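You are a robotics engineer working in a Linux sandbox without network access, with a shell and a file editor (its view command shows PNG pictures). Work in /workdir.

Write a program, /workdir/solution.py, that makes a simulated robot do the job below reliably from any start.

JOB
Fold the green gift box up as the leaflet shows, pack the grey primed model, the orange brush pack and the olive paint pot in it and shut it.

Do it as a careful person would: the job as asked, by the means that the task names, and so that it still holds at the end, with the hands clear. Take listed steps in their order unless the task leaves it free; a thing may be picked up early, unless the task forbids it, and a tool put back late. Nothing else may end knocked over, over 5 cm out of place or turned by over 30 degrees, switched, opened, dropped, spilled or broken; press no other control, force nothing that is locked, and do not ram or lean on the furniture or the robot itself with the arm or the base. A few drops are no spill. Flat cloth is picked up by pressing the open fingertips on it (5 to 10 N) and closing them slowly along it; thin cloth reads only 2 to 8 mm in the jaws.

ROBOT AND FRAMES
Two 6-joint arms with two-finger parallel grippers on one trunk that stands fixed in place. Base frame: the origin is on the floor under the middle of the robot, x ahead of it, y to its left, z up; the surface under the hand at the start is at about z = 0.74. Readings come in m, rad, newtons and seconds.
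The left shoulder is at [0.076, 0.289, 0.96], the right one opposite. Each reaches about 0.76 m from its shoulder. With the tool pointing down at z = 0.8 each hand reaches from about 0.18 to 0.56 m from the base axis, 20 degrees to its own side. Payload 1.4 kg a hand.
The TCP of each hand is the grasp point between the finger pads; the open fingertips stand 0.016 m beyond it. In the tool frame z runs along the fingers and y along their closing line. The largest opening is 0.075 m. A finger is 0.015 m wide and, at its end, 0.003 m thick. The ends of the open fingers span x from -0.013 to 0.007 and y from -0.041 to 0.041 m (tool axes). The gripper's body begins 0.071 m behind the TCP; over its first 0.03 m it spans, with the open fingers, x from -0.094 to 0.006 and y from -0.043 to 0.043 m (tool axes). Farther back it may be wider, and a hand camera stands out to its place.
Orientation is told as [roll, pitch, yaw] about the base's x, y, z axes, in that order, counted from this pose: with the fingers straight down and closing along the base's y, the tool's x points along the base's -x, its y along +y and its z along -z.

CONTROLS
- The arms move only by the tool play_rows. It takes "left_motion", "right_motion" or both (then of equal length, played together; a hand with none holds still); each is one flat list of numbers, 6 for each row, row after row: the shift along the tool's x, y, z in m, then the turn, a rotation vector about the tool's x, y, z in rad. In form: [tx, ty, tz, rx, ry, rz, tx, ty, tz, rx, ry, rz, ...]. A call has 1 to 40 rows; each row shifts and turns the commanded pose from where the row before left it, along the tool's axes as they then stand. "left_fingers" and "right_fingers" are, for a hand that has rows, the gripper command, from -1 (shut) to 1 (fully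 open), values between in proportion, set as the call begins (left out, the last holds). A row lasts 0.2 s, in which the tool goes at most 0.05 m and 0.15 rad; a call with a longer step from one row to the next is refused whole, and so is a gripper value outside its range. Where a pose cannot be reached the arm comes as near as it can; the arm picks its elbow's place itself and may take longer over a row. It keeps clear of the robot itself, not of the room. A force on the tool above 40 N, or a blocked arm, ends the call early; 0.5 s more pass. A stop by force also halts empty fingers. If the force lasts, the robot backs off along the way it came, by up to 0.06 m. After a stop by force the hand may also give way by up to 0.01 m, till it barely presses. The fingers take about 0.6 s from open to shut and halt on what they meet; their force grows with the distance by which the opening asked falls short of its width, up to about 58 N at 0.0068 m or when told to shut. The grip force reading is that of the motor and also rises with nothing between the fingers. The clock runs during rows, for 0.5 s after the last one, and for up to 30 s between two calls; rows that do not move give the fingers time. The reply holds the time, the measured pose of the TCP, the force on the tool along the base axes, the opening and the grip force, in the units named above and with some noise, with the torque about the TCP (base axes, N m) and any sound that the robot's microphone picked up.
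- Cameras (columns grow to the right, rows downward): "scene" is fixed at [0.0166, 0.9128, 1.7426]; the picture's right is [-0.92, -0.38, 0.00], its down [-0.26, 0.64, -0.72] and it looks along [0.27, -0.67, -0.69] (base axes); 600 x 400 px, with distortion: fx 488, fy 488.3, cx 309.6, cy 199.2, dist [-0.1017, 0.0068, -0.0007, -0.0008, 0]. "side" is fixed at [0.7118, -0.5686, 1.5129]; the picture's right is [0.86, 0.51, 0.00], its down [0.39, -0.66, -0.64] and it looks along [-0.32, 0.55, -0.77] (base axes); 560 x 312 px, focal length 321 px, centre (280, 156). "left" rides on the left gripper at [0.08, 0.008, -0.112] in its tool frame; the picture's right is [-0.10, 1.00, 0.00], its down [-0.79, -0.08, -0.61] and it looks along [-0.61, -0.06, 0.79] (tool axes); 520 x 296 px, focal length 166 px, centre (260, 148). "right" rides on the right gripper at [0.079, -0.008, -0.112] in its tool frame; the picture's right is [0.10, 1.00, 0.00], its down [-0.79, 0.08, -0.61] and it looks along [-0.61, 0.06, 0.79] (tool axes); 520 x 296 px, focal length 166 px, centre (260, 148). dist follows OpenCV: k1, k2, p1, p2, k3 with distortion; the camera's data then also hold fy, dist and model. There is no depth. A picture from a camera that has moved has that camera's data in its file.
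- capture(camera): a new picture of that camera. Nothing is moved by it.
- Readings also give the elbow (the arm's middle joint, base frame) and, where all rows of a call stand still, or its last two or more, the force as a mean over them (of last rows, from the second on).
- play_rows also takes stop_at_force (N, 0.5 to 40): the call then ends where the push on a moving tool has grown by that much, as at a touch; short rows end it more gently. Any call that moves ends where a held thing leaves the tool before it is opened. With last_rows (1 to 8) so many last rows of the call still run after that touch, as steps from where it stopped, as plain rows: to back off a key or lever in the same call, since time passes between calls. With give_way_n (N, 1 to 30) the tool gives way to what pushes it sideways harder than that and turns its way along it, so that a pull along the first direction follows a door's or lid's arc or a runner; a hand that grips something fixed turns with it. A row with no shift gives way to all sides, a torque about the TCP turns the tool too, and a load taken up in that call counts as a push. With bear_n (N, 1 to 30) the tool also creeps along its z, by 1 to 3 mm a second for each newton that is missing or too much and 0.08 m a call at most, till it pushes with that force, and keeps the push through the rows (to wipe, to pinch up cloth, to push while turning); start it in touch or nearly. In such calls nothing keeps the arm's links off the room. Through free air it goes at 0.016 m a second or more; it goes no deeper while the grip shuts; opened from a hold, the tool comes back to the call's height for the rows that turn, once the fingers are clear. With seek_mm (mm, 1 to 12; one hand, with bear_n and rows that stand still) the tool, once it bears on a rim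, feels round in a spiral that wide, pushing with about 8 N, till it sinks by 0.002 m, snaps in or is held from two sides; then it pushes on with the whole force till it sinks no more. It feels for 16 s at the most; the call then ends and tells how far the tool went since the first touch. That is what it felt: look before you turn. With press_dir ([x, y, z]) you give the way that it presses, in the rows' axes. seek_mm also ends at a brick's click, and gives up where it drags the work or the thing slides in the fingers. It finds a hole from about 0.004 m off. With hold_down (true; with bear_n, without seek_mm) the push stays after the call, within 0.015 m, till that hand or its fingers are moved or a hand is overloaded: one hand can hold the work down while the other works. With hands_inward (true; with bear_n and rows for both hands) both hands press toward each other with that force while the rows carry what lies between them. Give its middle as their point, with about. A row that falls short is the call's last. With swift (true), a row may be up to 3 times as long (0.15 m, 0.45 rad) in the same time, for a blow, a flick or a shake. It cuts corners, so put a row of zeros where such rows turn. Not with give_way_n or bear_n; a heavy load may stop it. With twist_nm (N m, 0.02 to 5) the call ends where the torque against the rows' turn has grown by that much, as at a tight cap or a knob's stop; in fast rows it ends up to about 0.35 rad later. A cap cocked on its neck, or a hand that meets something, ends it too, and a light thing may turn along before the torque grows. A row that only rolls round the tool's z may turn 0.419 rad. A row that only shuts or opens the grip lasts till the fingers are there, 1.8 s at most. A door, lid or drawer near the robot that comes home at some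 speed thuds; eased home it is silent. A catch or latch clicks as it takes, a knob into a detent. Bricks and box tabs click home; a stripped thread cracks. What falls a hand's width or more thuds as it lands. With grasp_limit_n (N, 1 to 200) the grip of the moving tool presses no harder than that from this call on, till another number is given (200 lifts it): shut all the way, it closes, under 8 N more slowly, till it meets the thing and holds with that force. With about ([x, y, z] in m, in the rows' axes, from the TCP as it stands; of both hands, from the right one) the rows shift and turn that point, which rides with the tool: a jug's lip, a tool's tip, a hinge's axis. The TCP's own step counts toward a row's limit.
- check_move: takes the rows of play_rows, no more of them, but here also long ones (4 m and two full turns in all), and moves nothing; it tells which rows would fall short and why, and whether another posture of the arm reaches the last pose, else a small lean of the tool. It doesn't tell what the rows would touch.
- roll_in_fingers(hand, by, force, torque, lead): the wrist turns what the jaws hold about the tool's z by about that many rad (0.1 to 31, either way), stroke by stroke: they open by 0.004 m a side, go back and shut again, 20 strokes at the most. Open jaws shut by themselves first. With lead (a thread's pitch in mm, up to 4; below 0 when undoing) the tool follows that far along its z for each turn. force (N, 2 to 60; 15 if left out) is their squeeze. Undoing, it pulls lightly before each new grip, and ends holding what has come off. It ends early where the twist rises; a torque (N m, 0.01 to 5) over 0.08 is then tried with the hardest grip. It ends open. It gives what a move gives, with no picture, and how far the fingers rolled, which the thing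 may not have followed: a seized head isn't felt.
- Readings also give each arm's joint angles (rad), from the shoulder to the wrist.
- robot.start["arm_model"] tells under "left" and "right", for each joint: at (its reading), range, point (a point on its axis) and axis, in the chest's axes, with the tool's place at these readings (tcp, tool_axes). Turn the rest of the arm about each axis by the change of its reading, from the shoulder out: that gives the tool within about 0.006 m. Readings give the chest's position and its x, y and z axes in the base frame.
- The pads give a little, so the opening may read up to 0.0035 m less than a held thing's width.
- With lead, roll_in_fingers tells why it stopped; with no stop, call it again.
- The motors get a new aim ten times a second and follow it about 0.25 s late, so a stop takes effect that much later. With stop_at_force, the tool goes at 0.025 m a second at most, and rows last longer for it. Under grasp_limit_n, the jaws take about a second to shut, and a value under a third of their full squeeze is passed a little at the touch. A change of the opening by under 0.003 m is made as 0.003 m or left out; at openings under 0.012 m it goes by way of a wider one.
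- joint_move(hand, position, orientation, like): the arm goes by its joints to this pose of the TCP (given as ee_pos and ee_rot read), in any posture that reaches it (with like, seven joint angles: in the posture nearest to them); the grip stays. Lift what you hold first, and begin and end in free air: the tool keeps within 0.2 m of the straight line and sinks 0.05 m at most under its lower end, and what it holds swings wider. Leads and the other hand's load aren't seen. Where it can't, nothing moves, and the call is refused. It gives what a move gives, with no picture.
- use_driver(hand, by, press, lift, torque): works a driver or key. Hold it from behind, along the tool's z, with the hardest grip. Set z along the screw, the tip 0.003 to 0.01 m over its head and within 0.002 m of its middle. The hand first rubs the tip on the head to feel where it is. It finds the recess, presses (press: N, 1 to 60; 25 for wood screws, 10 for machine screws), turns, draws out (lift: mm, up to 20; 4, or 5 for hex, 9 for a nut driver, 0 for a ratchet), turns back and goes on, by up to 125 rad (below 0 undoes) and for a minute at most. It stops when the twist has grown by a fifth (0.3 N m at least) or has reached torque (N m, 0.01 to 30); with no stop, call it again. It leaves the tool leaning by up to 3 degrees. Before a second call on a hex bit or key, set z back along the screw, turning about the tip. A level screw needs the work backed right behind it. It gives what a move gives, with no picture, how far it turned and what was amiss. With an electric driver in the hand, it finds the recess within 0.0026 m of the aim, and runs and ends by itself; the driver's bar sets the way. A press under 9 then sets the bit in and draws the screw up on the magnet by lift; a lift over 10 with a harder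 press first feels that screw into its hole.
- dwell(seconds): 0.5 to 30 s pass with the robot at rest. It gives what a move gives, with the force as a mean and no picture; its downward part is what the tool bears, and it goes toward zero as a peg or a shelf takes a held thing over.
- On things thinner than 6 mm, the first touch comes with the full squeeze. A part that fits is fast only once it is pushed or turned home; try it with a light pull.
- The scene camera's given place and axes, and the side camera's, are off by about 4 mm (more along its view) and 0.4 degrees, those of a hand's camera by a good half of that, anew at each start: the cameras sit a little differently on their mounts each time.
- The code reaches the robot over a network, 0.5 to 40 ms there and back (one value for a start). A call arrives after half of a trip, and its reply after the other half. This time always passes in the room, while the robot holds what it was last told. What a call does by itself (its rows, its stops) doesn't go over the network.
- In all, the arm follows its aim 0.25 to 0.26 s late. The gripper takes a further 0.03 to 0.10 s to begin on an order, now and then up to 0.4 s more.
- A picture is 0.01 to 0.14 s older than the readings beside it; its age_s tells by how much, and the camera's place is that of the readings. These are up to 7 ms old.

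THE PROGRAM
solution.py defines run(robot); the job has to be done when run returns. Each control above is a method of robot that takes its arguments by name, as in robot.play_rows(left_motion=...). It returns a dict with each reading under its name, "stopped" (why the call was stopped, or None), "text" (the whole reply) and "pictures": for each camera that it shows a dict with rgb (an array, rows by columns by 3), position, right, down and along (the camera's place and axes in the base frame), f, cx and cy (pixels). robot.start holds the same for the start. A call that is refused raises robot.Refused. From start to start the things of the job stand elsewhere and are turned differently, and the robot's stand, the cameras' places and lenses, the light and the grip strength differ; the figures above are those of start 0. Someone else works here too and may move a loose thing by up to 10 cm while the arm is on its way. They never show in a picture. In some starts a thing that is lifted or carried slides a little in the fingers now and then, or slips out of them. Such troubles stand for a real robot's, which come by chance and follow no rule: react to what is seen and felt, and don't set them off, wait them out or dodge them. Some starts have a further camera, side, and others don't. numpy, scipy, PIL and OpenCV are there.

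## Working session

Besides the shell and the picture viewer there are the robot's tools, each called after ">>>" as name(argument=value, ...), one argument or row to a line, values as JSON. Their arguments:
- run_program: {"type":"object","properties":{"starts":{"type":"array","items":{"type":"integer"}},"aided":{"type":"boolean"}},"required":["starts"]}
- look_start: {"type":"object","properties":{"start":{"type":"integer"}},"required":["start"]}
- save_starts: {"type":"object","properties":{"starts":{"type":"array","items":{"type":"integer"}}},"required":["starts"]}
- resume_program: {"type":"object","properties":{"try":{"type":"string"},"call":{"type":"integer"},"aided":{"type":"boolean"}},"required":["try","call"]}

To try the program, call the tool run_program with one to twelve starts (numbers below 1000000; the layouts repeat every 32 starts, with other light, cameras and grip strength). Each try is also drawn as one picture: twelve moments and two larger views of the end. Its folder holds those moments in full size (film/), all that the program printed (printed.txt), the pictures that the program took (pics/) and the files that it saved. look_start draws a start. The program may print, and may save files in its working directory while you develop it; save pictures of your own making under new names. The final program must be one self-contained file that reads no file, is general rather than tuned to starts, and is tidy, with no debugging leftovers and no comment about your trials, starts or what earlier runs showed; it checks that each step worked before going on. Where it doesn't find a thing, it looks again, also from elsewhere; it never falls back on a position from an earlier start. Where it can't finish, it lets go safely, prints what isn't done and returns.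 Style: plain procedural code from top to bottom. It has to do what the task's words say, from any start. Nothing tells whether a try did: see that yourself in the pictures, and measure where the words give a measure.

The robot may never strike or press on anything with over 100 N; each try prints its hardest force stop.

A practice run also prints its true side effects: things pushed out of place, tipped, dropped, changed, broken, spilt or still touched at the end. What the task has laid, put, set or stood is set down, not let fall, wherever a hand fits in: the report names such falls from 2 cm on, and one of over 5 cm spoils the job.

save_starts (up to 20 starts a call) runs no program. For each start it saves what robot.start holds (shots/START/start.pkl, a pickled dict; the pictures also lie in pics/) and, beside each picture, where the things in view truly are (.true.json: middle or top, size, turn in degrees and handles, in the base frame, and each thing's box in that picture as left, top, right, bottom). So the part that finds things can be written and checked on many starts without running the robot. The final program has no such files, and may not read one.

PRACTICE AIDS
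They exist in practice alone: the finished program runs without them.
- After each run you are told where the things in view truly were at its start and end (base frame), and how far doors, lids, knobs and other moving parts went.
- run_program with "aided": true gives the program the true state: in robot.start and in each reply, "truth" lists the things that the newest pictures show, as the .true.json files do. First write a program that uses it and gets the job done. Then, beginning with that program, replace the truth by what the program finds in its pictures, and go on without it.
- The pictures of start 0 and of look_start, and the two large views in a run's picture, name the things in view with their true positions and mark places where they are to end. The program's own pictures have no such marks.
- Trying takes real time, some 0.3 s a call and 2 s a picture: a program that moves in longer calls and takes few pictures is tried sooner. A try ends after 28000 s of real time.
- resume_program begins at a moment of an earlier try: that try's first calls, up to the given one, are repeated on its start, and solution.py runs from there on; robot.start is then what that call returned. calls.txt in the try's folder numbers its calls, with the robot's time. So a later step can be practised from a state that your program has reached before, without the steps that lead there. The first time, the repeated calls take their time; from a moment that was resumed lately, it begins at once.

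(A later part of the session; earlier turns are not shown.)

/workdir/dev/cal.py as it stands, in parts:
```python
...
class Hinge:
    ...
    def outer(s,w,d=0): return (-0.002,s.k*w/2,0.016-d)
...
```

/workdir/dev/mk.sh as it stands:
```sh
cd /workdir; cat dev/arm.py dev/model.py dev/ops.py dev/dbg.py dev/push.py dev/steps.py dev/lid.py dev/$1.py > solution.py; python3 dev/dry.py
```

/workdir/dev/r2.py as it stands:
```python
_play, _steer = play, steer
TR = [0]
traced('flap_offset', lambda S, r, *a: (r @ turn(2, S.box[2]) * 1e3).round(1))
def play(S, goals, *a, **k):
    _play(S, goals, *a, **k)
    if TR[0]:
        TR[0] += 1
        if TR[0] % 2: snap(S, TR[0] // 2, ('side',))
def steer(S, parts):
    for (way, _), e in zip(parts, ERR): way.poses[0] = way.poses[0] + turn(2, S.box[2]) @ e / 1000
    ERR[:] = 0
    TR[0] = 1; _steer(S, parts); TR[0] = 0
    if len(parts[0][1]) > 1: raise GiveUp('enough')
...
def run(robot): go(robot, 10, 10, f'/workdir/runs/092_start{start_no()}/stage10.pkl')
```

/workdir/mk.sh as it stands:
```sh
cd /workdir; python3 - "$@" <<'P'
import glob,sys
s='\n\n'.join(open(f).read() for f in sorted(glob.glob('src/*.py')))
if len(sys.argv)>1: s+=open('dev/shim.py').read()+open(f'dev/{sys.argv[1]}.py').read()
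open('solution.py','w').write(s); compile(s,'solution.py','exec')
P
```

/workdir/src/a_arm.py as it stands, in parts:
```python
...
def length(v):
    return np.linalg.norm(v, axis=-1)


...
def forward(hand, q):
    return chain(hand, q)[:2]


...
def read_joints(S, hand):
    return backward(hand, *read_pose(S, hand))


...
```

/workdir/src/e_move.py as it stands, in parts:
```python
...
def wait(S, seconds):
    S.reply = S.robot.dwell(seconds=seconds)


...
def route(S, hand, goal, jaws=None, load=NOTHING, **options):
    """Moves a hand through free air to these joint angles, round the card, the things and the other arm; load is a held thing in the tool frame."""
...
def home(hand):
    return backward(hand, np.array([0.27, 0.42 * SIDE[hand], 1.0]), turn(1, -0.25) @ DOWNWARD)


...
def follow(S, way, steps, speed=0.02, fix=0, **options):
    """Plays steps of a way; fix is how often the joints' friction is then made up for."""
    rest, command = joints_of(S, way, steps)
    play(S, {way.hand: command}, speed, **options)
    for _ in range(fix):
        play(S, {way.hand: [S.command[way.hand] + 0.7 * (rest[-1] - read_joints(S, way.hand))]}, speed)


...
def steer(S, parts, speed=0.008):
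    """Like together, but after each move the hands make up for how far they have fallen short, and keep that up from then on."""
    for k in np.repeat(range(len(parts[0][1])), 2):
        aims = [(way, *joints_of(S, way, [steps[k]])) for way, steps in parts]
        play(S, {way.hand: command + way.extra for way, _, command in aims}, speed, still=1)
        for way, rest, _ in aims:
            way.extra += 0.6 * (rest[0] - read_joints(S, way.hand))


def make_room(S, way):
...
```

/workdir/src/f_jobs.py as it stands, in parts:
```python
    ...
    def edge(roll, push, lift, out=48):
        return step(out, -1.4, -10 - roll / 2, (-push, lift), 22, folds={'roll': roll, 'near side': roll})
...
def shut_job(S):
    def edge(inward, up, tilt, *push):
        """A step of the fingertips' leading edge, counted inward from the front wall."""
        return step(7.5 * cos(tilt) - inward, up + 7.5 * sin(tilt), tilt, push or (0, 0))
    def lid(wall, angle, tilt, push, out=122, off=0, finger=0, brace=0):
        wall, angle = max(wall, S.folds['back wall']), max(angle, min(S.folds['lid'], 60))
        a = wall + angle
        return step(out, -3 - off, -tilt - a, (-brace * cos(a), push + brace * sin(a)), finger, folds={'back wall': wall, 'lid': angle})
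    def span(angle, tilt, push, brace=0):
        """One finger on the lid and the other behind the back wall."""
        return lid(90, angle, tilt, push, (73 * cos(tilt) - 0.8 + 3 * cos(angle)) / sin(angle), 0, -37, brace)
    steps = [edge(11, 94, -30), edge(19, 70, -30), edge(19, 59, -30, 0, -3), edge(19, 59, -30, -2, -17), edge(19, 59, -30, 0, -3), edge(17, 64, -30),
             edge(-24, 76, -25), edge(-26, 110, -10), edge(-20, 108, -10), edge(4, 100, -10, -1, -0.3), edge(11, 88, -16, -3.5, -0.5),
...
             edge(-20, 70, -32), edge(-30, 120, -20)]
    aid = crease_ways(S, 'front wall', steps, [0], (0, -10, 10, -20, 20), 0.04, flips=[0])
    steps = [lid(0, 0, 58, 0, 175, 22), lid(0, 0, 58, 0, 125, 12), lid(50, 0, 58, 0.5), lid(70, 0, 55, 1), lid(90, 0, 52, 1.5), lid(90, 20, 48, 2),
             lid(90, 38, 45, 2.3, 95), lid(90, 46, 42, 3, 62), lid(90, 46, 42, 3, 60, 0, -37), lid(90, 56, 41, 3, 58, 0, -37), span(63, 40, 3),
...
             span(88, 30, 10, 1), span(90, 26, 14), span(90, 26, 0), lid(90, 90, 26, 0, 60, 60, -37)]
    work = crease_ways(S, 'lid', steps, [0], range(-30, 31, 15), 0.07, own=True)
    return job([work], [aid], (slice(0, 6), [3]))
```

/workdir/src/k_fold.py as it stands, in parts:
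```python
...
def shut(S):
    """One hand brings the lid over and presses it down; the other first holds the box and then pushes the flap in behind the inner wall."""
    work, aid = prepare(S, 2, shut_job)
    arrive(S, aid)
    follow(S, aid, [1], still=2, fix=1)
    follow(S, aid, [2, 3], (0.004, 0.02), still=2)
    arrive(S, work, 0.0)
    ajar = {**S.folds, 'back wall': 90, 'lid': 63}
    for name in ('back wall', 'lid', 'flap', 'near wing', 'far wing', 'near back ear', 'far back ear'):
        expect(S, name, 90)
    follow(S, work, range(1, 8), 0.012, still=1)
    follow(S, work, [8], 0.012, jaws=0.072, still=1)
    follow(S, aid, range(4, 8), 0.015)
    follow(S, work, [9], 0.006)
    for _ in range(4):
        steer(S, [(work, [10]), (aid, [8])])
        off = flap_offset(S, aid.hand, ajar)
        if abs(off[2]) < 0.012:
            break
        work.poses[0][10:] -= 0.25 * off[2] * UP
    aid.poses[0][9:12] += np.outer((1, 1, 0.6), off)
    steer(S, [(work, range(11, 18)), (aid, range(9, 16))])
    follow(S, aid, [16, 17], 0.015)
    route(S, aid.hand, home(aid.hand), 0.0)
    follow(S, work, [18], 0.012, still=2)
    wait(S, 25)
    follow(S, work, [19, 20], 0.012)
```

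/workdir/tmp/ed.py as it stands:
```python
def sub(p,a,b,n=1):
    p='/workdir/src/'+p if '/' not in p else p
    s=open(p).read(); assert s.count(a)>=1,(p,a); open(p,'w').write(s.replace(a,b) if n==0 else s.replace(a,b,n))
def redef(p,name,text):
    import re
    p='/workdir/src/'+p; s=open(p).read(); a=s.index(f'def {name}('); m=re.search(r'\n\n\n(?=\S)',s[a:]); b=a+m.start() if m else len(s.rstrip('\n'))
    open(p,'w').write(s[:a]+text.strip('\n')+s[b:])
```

```bash
cd /workdir; cut -c1-200 runs/100_start11/log.txt | tail -n +7; sed -i 's/^ERR = .*/ERR = np.array([(0, 3, 4), (0, -2, -2)])/' dev/r2.py; ./mk.sh r2
```

```text
1340s 1 box 0.417 0.030 0.741 15 BW90 LID66 FL60 NW89 FWi90 NB90 FB90 l [-1 49 56] f[-0.  -2.9 -4.8] r [   0 -102  109] f[-0.2 -0.3  0.5]
1340s   flap_offset [ -0.4  -8.  -10.6]
1343s 1 box 0.418 0.029 0.741 15 BW90 LID68 FL60 NW89 FWi90 NB90 FB90 l [-1 48 54] f[ 0.4 -3.9 -4.2] r [  1 -83  94] f[ 0.2  0.4 -1. ]
1345s 2 box 0.418 0.029 0.741 15 BW89 LID72 FL75 NW89 FWi90 NB90 FB90 l [-1 48 51] f[ 0.3 -5.1 -4.1] r [  0 -78  81] f[ 0.4  3.4 -1.7]
1347s 3 box 0.418 0.029 0.741 15 BW86 LID78 FL82 NW89 FWi89 NB89 FB89 l [-1 49 48] f[ 0.3 -7.7 -5.4] r [  2 -71  79] f[ 0.8  7.8 -4.4]
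1350s 4 box 0.418 0.029 0.741 15 BW86 LID78 FL82 NW88 FWi89 NB89 FB89 l [-1 49 47] f[  0.3 -10.  -12.2] r [  1 -69  77] f[ 2.8 12.6 -6.7]
1352s 5 box 0.418 0.029 0.741 15 BW86 LID78 FL82 NW88 FWi89 NB89 FB89 l [-1 48 47] f[  0.3 -14.  -22.5] r [  1 -68  77] f[  4.9  17.6 -11.8]
1355s 6 box 0.418 0.029 0.741 15 BW86 LID78 FL81 NW88 FWi89 NB89 FB89 l [-2 48 50] f[  0.7 -18.5 -35.2] r [  2 -68  77] f[  5.9  17.6 -16.3]
  >> play_rows 1356.0 stopped in row 4 (left hand): the force on the tool passed its limit at 42 N (the readings are from after the stop); the commanded pose is now the measured one
1356s !! Miss stopped in row 4 (left hand): the force on the tool passed its limit at 42 N (the readings are from after the stop); the commanded pose is now the measured one ['shut:1812', 'steer:2018'
1356s let_go
1360s 7 box 0.415 0.031 0.741 15 BW86 LID77 FL62 NW88 FWi88 NB89 FB89 l [-8 50 55] f[ 0.  -0.3 -0.4] r [  3 -71  78] f[-0.1  0.1 -0.1]
1364s 8 box 0.415 0.031 0.741 15 BW86 LID77 FL62 NW88 FWi88 NB89 FB89 l [-35 405 240] f[-0.3  0.2  1.1] r [  3 -71  78] f[-0.1  0.1 -0.1]
1370s 9 box 0.415 0.031 0.741 15 BW47 LID44 FL60 NW88 FWi88 NB89 FB88 l [-35 405 240] f[-0.3  0.3  1.1] r [-258 -408  251] f[-0.1 -0.1 -0.1]
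1377s 10 box 0.415 0.031 0.741 15 BW47 LID44 FL60 NW88 FWi88 NB89 FB88 l [-29 133 204] f[-0.2 -0.   0.1] r [-102 -105  204] f[ 0.2  0.1 -0.5]
1386s 11 box 0.415 0.031 0.741 15 BW48 LID46 FL60 NW88 FWi88 NB89 FB88 l [ 45 111 172] f[ 0.2 -0.4 -0.8] r [ -32 -131  170] f[ 0.1  0.1 -0.7]
1400s 12 box 0.415 0.031 0.741 15 BW59 LID51 FL60 NW88 FWi88 NB89 FB88 l [-60  57 182] f[ 0.  -0.1 -0.1] r [-79 -37 145] f[-0.  -0.2 -0.1]
1400s   look box 0.416 0.042 17 off [ 1.2 10.8  1.8] NB=88 FB=88 BW=101(59) LID=78(51) NW=90 FWi=91(88) FL=85(60)
```

>>> resume_program(
  try="092_start11",
  call=628,
  aided=true,
)

```text
start 11: the program ran to its end; ended at 1356 s after 47 calls; force stops 0; side effects: gift lid is still touched; picture: runs/101_start11/film.png
truly, at the start (base frame, m): green gift box middle [0.366, 0.139, 0.741], turned 11.0 degrees; grey primed model middle [0.558, -0.133, 0.757], turned -138.0 degrees; green gift box inside top [0.366, 0.14, 0.743], turned 11.0 degrees; orange brush pack middle [0.289, -0.173, 0.75], turned -138.0 degrees; olive paint pot middle [0.384, -0.155, 0.756], turned 176.0 degrees; green gift box left side middle [0.252, 0.116, 0.741], turned to 0.0 degrees (shut 90.0, open 0.0); green gift box front wall middle [0.386, 0.039, 0.741], turned to -0.0 degrees (shut 90.0, open 0.0); green gift box left front ear middle [0.272, 0.016, 0.741], turned to -0.0 degrees (shut 90.0, open 0.0); green gift box wall top middle [0.391, 0.012, 0.741], turned to -0.0 degrees (shut 90.0, open 0.0); green gift box back wall middle [0.347, 0.238, 0.741], turned to -0.0 degrees (shut 90.0, open 0.0); green gift box left back ear middle [0.233, 0.215, 0.741], turned to 0.0 degrees (shut 90.0, open 0.0); green gift box inner wall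 middle [0.397, -0.015, 0.741], turned to 0.0 degrees (shut 90.0, open 0.0); green gift box right side middle [0.48, 0.161, 0.741], turned to 0.0 degrees (shut 90.0, open 0.0); green gift box right front ear middle [0.5, 0.061, 0.741], turned to -0.0 degrees (shut 90.0, open 0.0); green gift box right back ear middle [0.461, 0.26, 0.741], turned to 0.0 degrees (shut 90.0, open 0.0); green gift box lid middle [0.328, 0.332, 0.741], turned to 0.0 degrees (shut 90.0, open 0.0)
truly, at the end (base frame, m): green gift box middle [0.414, 0.036, 0.741], turned 15.0 degrees; grey primed model middle [0.412, 0.068, 0.76], turned -75.0 degrees; green gift box inside top [0.414, 0.038, 0.743], turned 15.0 degrees; orange brush pack middle [0.401, 0.003, 0.753], turned -166.0 degrees; olive paint pot middle [0.475, 0.027, 0.759], turned -107.0 degrees; green gift box wall top middle [0.433, -0.035, 0.79], turned to 92.5 degrees (shut 90.0, open 0.0); green gift box back wall middle [0.395, 0.111, 0.766], turned to 88.0 degrees (shut 90.0, open 0.0); green gift box front wall middle [0.434, -0.038, 0.766], turned to 89.4 degrees (shut 90.0, open 0.0); green gift box inner wall middle [0.432, -0.031, 0.766], turned to 86.7 degrees (shut 90.0, open 0.0); green gift box lid middle [0.413, 0.043, 0.787], turned to 94.6 degrees (shut 90.0, open 0.0); green gift box lid flap middle [0.431, -0.027, 0.764], turned to 85.1 degrees (shut 90.0, open 0.0); green gift box left back ear middle [0.334, 0.091, 0.766], turned to 89.5 degrees (shut 90.0, open 0.0); green gift box right back ear middle [0.458, 0.123, 0.766], turned to 90.0 degrees (shut 90.0, open 0.0); green gift box left lid wing middle [0.328, 0.018, 0.768], turned to 88.0 degrees (shut 90.0, open 0.0); green gift box right lid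 wing middle [0.498, 0.063, 0.768], turned to 88.4 degrees (shut 90.0, open 0.0); green gift box left side middle [0.326, 0.013, 0.766], turned to 90.2 degrees (shut 90.0, open 0.0)
truly, parts that move: green gift box left side turns from 90 (shut) to 0 (open) degrees: 0 at the start, 0 to 90.2 on the way, 90.2 at the end; green gift box front wall turns from 90 (shut) to 0 (open) degrees: -0 at the start, -0 to 90.5 on the way, 89.4 at the end; green gift box left front ear turns from 90 (shut) to 0 (open) degrees: -0 at the start, -0 to -0 on the way, -0 at the end; green gift box wall top turns from 90 (shut) to 0 (open) degrees: -0 at the start, -0 to 92.5 on the way, 92.5 at the end; green gift box back wall turns from 90 (shut) to 0 (open) degrees: -0 at the start, -0 to 90.5 on the way, 88 at the end; green gift box left back ear turns from 90 (shut) to 0 (open) degrees: 0 at the start, 0 to 90 on the way, 89.5 at the end; green gift box inner wall turns from 90 (shut) to 0 (open) degrees: 0 at the start, 0 to 103.1 on the way, 86.7 at the end; green gift box right side turns from 90 (shut) to 0 (open) degrees: 0 at the start, 0 to 89.7 on the way, 89.7 at the end
gave up shut_box enough box 0.416 0.045 17 off [2.4 8.8 2.3] NB=90 FB=90 BW=90 LID=90(95) NW=90 FWi=90 FL=90(85)
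```

```bash
cd /workdir; cut -c1-200 runs/101_start11/log.txt | tail -n +7
```

```text
1340s 1 box 0.417 0.030 0.741 15 BW90 LID57 FL60 NW89 FWi90 NB90 FB90 l [-1 53 64] f[-0.1 -2.4 -4.9] r [   0 -106  107] f[ 0.1 -0.1 -0.4]
1340s   flap_offset [-4.7 -2.   4.8]
1343s 1 box 0.417 0.030 0.741 15 BW90 LID59 FL67 NW89 FWi90 NB90 FB90 l [-1 53 62] f[-0.1 -2.6 -3.6] r [ -4 -84 102] f[ 0.1  0.6 -0.4]
1345s 2 box 0.417 0.030 0.741 15 BW90 LID62 FL91 NW89 FWi90 NB90 FB90 l [-1 51 60] f[ 0.4 -4.4 -4.4] r [ -5 -71  93] f[ 0.1  2.3 -0.6]
1348s 3 box 0.417 0.030 0.741 15 BW85 LID73 FL100 NW89 FWi89 NB89 FB89 l [-1 52 55] f[ 0.  -4.3 -3.3] r [ -3 -66  79] f[ 0.1  4.3 -0.8]
1350s 4 box 0.417 0.031 0.741 15 BW85 LID75 FL109 NW88 FWi89 NB89 FB89 l [ 0 52 52] f[ 0.1 -4.3 -7.4] r [  1 -63  67] f[-0.4  3.1  0.1]
1352s 5 box 0.415 0.037 0.741 15 BW88 LID93 FL86 NW88 FWi88 NB89 FB89 l [-1 58 34] f[-0.6 -0.9 -3.6] r [  0 -59  62] f[-0.5 -0.3  0.4]
1354s 6 box 0.415 0.037 0.741 15 BW88 LID95 FL85 NW88 FWi88 NB90 FB89 l [-2 59 34] f[-1.  -0.9 -4. ] r [  0 -73  55] f[-0.2 -0.4  0.5]
1356s 7 box 0.414 0.036 0.741 15 BW88 LID95 FL85 NW88 FWi88 NB90 FB90 l [-3 58 36] f[-0.9 -2.3 -5.1] r [  0 -81  52] f[0.  0.  0.3]
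1356s !! GiveUp enough ['shut:1812', 'steer:2019']
```

```bash
cd /workdir; cat > tmp/e.py <<'P'
exec(open('/workdir/tmp/ed.py').read())
sub('f_jobs.py',"edge(-26, 110, -10), edge(-20, 108, -10), edge(4, 100, -10, -1, -0.3), edge(11, 88, -16, -3.5, -0.5),\n             edge(21, 80, -25, -5, -0.5), edge(20, 70, -33, -4.5, 1), edge(19, 63, -38, -4, 1.5), edge(14, 63, -38, -2, 1), edge(10, 63, -38),",
 "edge(-26, 108, -10), edge(-18, 106, -8), edge(-5, 101, -8), edge(2, 94, -8, -1, -0.3), edge(11, 86, -10, -3, -0.3),\n             edge(21, 78, -18, -4.5, 0), edge(19, 68, -28, -4.5, 1), edge(17, 63, -38, -4.5, 2), edge(14, 63, -38, -3, 1), edge(10, 63, -38),")
sub('f_jobs.py',"span(63, 40, 2.5, 1), span(65, 40, 2.5, 3), span(67, 40, 4, 5), span(73, 40, 7, 4), span(79, 38, 9, 3.5), span(84, 34, 10, 2),","span(63, 40, 2.5, 3), span(66, 40, 4, 4.5), span(73, 40, 8, 4.5), span(79, 38, 10, 4.5), span(84, 34, 10, 3),")
sub('k_fold.py','''    aid.poses[0][9:12] += np.outer((1, 1, 0.6), off)
    steer(S, [(work, range(11, 18)), (aid, range(9, 16))])
    follow(S, aid, [16, 17], 0.015)
    route(S, aid.hand, home(aid.hand), 0.0)
    follow(S, work, [18], 0.012, still=2)
    wait(S, 25)
    follow(S, work, [19, 20], 0.012)''','''    aid.poses[0][9:13] += np.outer((1, 1, 0.9, 0.5), off)
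    steer(S, [(aid, [9, 10])])
    steer(S, [(work, range(11, 17)), (aid, range(11, 17))])
    follow(S, aid, [17, 18], 0.015)
    route(S, aid.hand, home(aid.hand), 0.0)
    follow(S, work, [17], 0.012, still=2)
    wait(S, 25)
    follow(S, work, [18, 19], 0.012)''')
sub('e_move.py',"            way.extra += 0.6 * (rest[0] - read_joints(S, way.hand))\n","""            way.extra += 0.6 * (rest[0] - read_joints(S, way.hand))
            way.extra /= max(1, length(np.diff(forward(way.hand, rest + [0 * way.extra, way.extra])[0], axis=0))[0] / 0.035)
""")
P
python3 tmp/e.py; sed -i 's/^ERR = .*/ERR = np.array([(0, -2, -4), (0, 2, 2)])/; s/if len(parts\[0\]\[1\]) > 1/if len(parts[0][1]) > 2/' dev/r2.py; ./mk.sh r2
```

```text
(no output)
```

>>> resume_program(
  try="092_start11",
  call=628,
  aided=true,
)

```text
start 11: the program ran to its end; ended at 1358 s after 50 calls; force stops 0; side effects: gift lid is still touched; gift flap is still touched; picture: runs/102_start11/film.png
truly, at the start (base frame, m): green gift box middle [0.366, 0.139, 0.741], turned 11.0 degrees; grey primed model middle [0.558, -0.133, 0.757], turned -138.0 degrees; green gift box inside top [0.366, 0.14, 0.743], turned 11.0 degrees; orange brush pack middle [0.289, -0.173, 0.75], turned -138.0 degrees; olive paint pot middle [0.384, -0.155, 0.756], turned 176.0 degrees; green gift box left side middle [0.252, 0.116, 0.741], turned to 0.0 degrees (shut 90.0, open 0.0); green gift box front wall middle [0.386, 0.039, 0.741], turned to -0.0 degrees (shut 90.0, open 0.0); green gift box left front ear middle [0.272, 0.016, 0.741], turned to -0.0 degrees (shut 90.0, open 0.0); green gift box wall top middle [0.391, 0.012, 0.741], turned to -0.0 degrees (shut 90.0, open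 0.0); green gift box back wall middle [0.347, 0.238, 0.741], turned to -0.0 degrees (shut 90.0, open 0.0); green gift box left back ear middle [0.233, 0.215, 0.741], turned to 0.0 degrees (shut 90.0, open 0.0); green gift box inner wall middle [0.397, -0.015, 0.741], turned to 0.0 degrees (shut 90.0, open 0.0); green gift box right side middle [0.48, 0.161, 0.741], turned to 0.0 degrees (shut 90.0, open 0.0); green gift box right front ear middle [0.5, 0.061, 0.741], turned to -0.0 degrees (shut 90.0, open 0.0); green gift box right back ear middle [0.461, 0.26, 0.741], turned to 0.0 degrees (shut 90.0, open 0.0); green gift box lid middle [0.328, 0.332, 0.741], turned to 0.0 degrees (shut 90.0, open 0.0)
truly, at the end (base frame, m): green gift box middle [0.417, 0.026, 0.741], turned 15.0 degrees; grey primed model middle [0.415, 0.06, 0.76], turned -75.0 degrees; orange brush pack middle [0.404, -0.005, 0.753], turned -166.0 degrees; olive paint pot middle [0.477, 0.019, 0.759], turned -107.0 degrees; green gift box lid flap middle [0.438, -0.056, 0.789], turned to 27.5 degrees (shut 90.0, open 0.0); green gift box wall top middle [0.435, -0.045, 0.79], turned to 92.8 degrees (shut 90.0, open 0.0); green gift box back wall middle [0.398, 0.1, 0.766], turned to 90.5 degrees (shut 90.0, open 0.0); green gift box front wall middle [0.436, -0.048, 0.766], turned to 89.5 degrees (shut 90.0, open 0.0); green gift box inner wall middle [0.434, -0.041, 0.766], turned to 86.4 degrees (shut 90.0, open 0.0); green gift box lid middle [0.416, 0.031, 0.794], turned to 86.6 degrees (shut 90.0, open 0.0); green gift box right back ear middle [0.46, 0.113, 0.766], turned to 90.1 degrees (shut 90.0, open 0.0); green gift box left back ear middle [0.337, 0.081, 0.766], turned to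 90.1 degrees (shut 90.0, open 0.0); green gift box right lid wing middle [0.501, 0.049, 0.776], turned to 88.7 degrees (shut 90.0, open 0.0); green gift box left lid wing middle [0.332, 0.005, 0.776], turned to 88.1 degrees (shut 90.0, open 0.0); green gift box right side middle [0.506, 0.049, 0.766], turned to 89.6 degrees (shut 90.0, open 0.0); green gift box left side middle [0.328, 0.003, 0.766], turned to 90.2 degrees (shut 90.0, open 0.0)
truly, parts that move: green gift box left side turns from 90 (shut) to 0 (open) degrees: 0 at the start, 0 to 90.2 on the way, 90.2 at the end; green gift box front wall turns from 90 (shut) to 0 (open) degrees: -0 at the start, -0 to 90.5 on the way, 89.5 at the end; green gift box left front ear turns from 90 (shut) to 0 (open) degrees: -0 at the start, -0 to -0 on the way, -0 at the end; green gift box wall top turns from 90 (shut) to 0 (open) degrees: -0 at the start, -0 to 92.8 on the way, 92.8 at the end; green gift box back wall turns from 90 (shut) to 0 (open) degrees: -0 at the start, -0 to 90.5 on the way, 90.5 at the end; green gift box left back ear turns from 90 (shut) to 0 (open) degrees: 0 at the start, 0 to 90.1 on the way, 90.1 at the end; green gift box inner wall turns from 90 (shut) to 0 (open) degrees: 0 at the start, 0 to 103.3 on the way, 86.4 at the end; green gift box right side turns from 90 (shut) to 0 (open) degrees: 0 at the start, 0 to 89.6 on the way, 89.6 at the end
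gave up shut_box enough box 0.416 0.045 18 off [-1.4 19.1  2.5] NB=90 FB=90 BW=90 LID=90(87) NW=90 FWi=90 FL=90(28)
```

```bash
cd /workdir; cut -c1-200 runs/102_start11/log.txt | tail -n +7 | sed 's/NW.*FB[0-9]*//'; sed -i 's/^ERR = .*/ERR = np.array([(0, 2, 4), (0, -3, -4)])/' dev/r2.py; ./mk.sh r2
```

```text
1340s 1 box 0.416 0.030 0.741 15 BW90 LID66 FL60  l [-1 49 56] f[-0.2 -2.4 -4.4] r [  0 -99 108] f[-0.3 -0.4  0.3]
1340s   flap_offset [-0.1 -7.3 -9.9]
1342s 1 box 0.416 0.030 0.741 15 BW90 LID66 FL60  l [-1 49 56] f[-0.2 -2.4 -4.4] r [  0 -94  94] f[-0.   0.1 -0.3]
1345s 2 box 0.416 0.030 0.741 15 BW90 LID66 FL64  l [ 0 49 56] f[-0.3 -2.4 -4.4] r [  0 -86  88] f[-0.1  0.6 -0.7]
1347s 1 box 0.416 0.030 0.741 15 BW88 LID74 FL78  l [-1 50 51] f[-0.1 -4.7 -2.8] r [  2 -75  81] f[-0.   2.1 -1.4]
1349s 2 box 0.416 0.031 0.741 15 BW86 LID82 FL61  l [-2 51 46] f[-0.  -6.5 -3.1] r [  0 -68  77] f[ 0.2  5.7 -2.1]
1352s 3 box 0.417 0.026 0.741 15 BW88 LID85 FL54  l [ 0 45 40] f[-0.1 -3.3 -3.8] r [ -1 -49  72] f[-0.3 -0.6  0.1]
1354s 4 box 0.417 0.026 0.741 15 BW89 LID85 FL47  l [ 0 45 38] f[-0.1 -2.  -6.9] r [  1 -60  67] f[-0.5 -0.5  0.3]
1356s 5 box 0.417 0.026 0.741 15 BW90 LID86 FL35  l [ 0 45 38] f[-0.2 -1.2 -9.7] r [  1 -68  61] f[-0.1 -1.  -0.6]
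1358s 6 box 0.417 0.026 0.741 15 BW90 LID87 FL28  l [ 0 45 40] f[  0.3  -3.  -15.9] r [ -1 -83  52] f[-0.2  0.5 -0.2]
1358s !! GiveUp enough ['shut:1814', 'steer:2021']
```

>>> resume_program(
  try="092_start11",
  call=628,
  aided=true,
)

```text
start 11: the program ran to its end; ended at 1360 s after 54 calls; force stops 0; side effects: gift lid is still touched; picture: runs/103_start11/film.png
truly, at the start (base frame, m): green gift box middle [0.366, 0.139, 0.741], turned 11.0 degrees; grey primed model middle [0.558, -0.133, 0.757], turned -138.0 degrees; green gift box inside top [0.366, 0.14, 0.743], turned 11.0 degrees; orange brush pack middle [0.289, -0.173, 0.75], turned -138.0 degrees; olive paint pot middle [0.384, -0.155, 0.756], turned 176.0 degrees; green gift box left side middle [0.252, 0.116, 0.741], turned to 0.0 degrees (shut 90.0, open 0.0); green gift box front wall middle [0.386, 0.039, 0.741], turned to -0.0 degrees (shut 90.0, open 0.0); green gift box left front ear middle [0.272, 0.016, 0.741], turned to -0.0 degrees (shut 90.0, open 0.0); green gift box wall top middle [0.391, 0.012, 0.741], turned to -0.0 degrees (shut 90.0, open 0.0); green gift box back wall middle [0.347, 0.238, 0.741], turned to -0.0 degrees (shut 90.0, open 0.0); green gift box left back ear middle [0.233, 0.215, 0.741], turned to 0.0 degrees (shut 90.0, open 0.0); green gift box inner wall middle [0.397, -0.015, 0.741], turned to 0.0 degrees (shut 90.0, open 0.0); green gift box right side middle [0.48, 0.161, 0.741], turned to 0.0 degrees (shut 90.0, open 0.0); green gift box right front ear middle [0.5, 0.061, 0.741], turned to -0.0 degrees (shut 90.0, open 0.0); green gift box right back ear middle [0.461, 0.26, 0.741], turned to 0.0 degrees (shut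 90.0, open 0.0); green gift box lid middle [0.328, 0.332, 0.741], turned to 0.0 degrees (shut 90.0, open 0.0)
truly, at the end (base frame, m): green gift box middle [0.415, 0.036, 0.741], turned 15.0 degrees; grey primed model middle [0.413, 0.069, 0.76], turned -75.0 degrees; green gift box inside top [0.415, 0.038, 0.743], turned 15.0 degrees; orange brush pack middle [0.402, 0.004, 0.753], turned -166.0 degrees; olive paint pot middle [0.476, 0.028, 0.759], turned -107.0 degrees; green gift box back wall middle [0.395, 0.111, 0.766], turned to 87.7 degrees (shut 90.0, open 0.0); green gift box wall top middle [0.434, -0.035, 0.79], turned to 92.7 degrees (shut 90.0, open 0.0); green gift box front wall middle [0.435, -0.038, 0.766], turned to 89.4 degrees (shut 90.0, open 0.0); green gift box inner wall middle [0.433, -0.031, 0.766], turned to 86.5 degrees (shut 90.0, open 0.0); green gift box lid flap middle [0.432, -0.027, 0.764], turned to 84.8 degrees (shut 90.0, open 0.0); green gift box lid middle [0.414, 0.043, 0.787], turned to 94.9 degrees (shut 90.0, open 0.0); green gift box left back ear middle [0.335, 0.091, 0.766], turned to 89.5 degrees (shut 90.0, open 0.0); green gift box right back ear middle [0.458, 0.124, 0.766], turned to 89.6 degrees (shut 90.0, open 0.0); green gift box left lid wing middle [0.329, 0.018, 0.768], turned to 88.0 degrees (shut 90.0, open 0.0); green gift box right lid wing middle [0.499, 0.063, 0.768], turned to 88.5 degrees (shut 90.0, open 0.0); green gift box left side middle [0.327, 0.013, 0.766], turned to 90.2 degrees (shut 90.0, open 0.0)
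truly, parts that move: green gift box left side turns from 90 (shut) to 0 (open) degrees: 0 at the start, 0 to 90.2 on the way, 90.2 at the end; green gift box front wall turns from 90 (shut) to 0 (open) degrees: -0 at the start, -0 to 90.5 on the way, 89.4 at the end; green gift box left front ear turns from 90 (shut) to 0 (open) degrees: -0 at the start, -0 to -0 on the way, -0 at the end; green gift box wall top turns from 90 (shut) to 0 (open) degrees: -0 at the start, -0 to 92.7 on the way, 92.7 at the end; green gift box back wall turns from 90 (shut) to 0 (open) degrees: -0 at the start, -0 to 90.5 on the way, 87.7 at the end; green gift box left back ear turns from 90 (shut) to 0 (open) degrees: 0 at the start, 0 to 90 on the way, 89.5 at the end; green gift box inner wall turns from 90 (shut) to 0 (open) degrees: 0 at the start, 0 to 103.3 on the way, 86.5 at the end; green gift box right side turns from 90 (shut) to 0 (open) degrees: 0 at the start, 0 to 89.7 on the way, 89.7 at the end
gave up shut_box enough box 0.416 0.046 18 off [ 0.6 10.4  2.8] NB=90 FB=90 BW=90 LID=90(95) NW=90 FWi=90 FL=90(85)
```

```bash
cd /workdir; cut -c1-200 runs/103_start11/log.txt | tail -n +7 | sed 's/NW.*FB[0-9]*//'
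```

```text
1340s 1 box 0.416 0.031 0.741 15 BW90 LID57 FL60  l [-1 53 63] f[ 0.  -3.  -4.6] r [   1 -105  104] f[-0.2  0.  -0.5]
1340s   flap_offset [ 0.2  0.4 13.3]
1342s 1 box 0.416 0.031 0.741 15 BW90 LID62 FL60  l [-1 51 59] f[ 0.1 -1.9 -3.9] r [   0 -105  103] f[-0.   0.1 -0.7]
1342s   flap_offset [ 0.1 -5.3  0.3]
1344s 1 box 0.416 0.031 0.741 15 BW90 LID62 FL60  l [-1 51 59] f[ 0.1 -1.9 -3.9] r [  1 -97  98] f[ 0.3  0.3 -0.3]
1346s 2 box 0.416 0.031 0.741 15 BW90 LID63 FL66  l [ 0 51 58] f[ 0.1 -1.9 -3.7] r [  1 -89  92] f[-0.   0.9 -0.8]
1348s 1 box 0.416 0.032 0.741 15 BW89 LID66 FL87  l [-1 50 58] f[ 0.1 -2.4 -1.7] r [  0 -75  86] f[ 0.   1.8 -1.2]
1351s 2 box 0.416 0.032 0.741 15 BW88 LID68 FL108  l [-1 51 57] f[ 0.4 -4.9 -3.8] r [ -1 -66  73] f[ 0.1  2.7 -0.3]
1353s 3 box 0.416 0.035 0.741 15 BW86 LID82 FL92  l [ 0 54 44] f[-0.1 -4.2 -6.6] r [  2 -68  64] f[ 0.1  3.6 -0.4]
1356s 4 box 0.415 0.036 0.741 15 BW88 LID95 FL85  l [ 1 55 33] f[-0.4 -1.3 -3.9] r [  0 -63  62] f[-0.1 -0.1 -0.2]
1358s 5 box 0.415 0.036 0.741 15 BW88 LID95 FL85  l [ 0 56 34] f[-0.8 -1.3 -4.2] r [ -1 -74  51] f[-0.3 -0.5  0.6]
1360s 6 box 0.415 0.036 0.741 15 BW88 LID95 FL85  l [-1 57 35] f[-1.2 -2.4 -7.1] r [ -1 -84  49] f[-0.1  0.   0.4]
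1360s !! GiveUp enough ['shut:1814', 'steer:2021']
```

```bash
cd /workdir; ls; wc -l src/*.py dev/*.py; cat mk.sh
```

```text
dev
mk.sh
pics
runs
shots
solution.py
src
start0
tmp
   230 src/a_arm.py
    80 src/b_card.py
   228 src/c_eyes.py
   148 src/d_plan.py
   183 src/e_move.py
   142 src/f_jobs.py
   115 src/g_survey.py
   113 src/h_look.py
   179 src/i_items.py
   137 src/j_box.py
   244 src/k_fold.py
    92 src/l_main.py
   254 dev/arm.py
    60 dev/base.py
   185 dev/cal.py
    46 dev/dbg.py
    21 dev/dry.py
    17 dev/e1.py
    21 dev/e10.py
    30 dev/e11.py
    26 dev/e12.py
    14 dev/e13.py
    10 dev/e14.py
    31 dev/e15.py
    17 dev/e16.py
    24 dev/e17.py
    25 dev/e18.py
    17 dev/e19.py
    23 dev/e2.py
     8 dev/e20.py
    12 dev/e21.py
    22 dev/e22.py
    19 dev/e23.py
    13 dev/e24.py
    31 dev/e25.py
    12 dev/e26.py
    21 dev/e27.py
    16 dev/e28.py
    12 dev/e29.py
     2 dev/e3.py
     3 dev/e30.py
    15 dev/e31.py
    13 dev/e32.py
    19 dev/e33.py
    15 dev/e34.py
     5 dev/e35.py
    15 dev/e36.py
    18 dev/e37.py
     7 dev/e38.py
    17 dev/e4.py
    24 dev/e5.py
    23 dev/e6.py
    12 dev/e7.py
    13 dev/e8.py
    26 dev/e9.py
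     2 dev/kin.py
   130 dev/lid.py
    53 dev/model.py
    15 dev/mont.py
   180 dev/ops.py
   119 dev/push.py
     1 dev/r1.py
    15 dev/r2.py
    95 dev/shim.py
   106 dev/steps.py
    13 dev/t.py
    51 dev/vis.py
  3885 total
cd /workdir; python3 - "$@" <<'P'
import glob,sys
s='\n\n'.join(open(f).read() for f in sorted(glob.glob('src/*.py')))
if len(sys.argv)>1: s+=open('dev/shim.py').read()+open(f'dev/{sys.argv[1]}.py').read()
open('solution.py','w').write(s); compile(s,'solution.py','exec')
P
```

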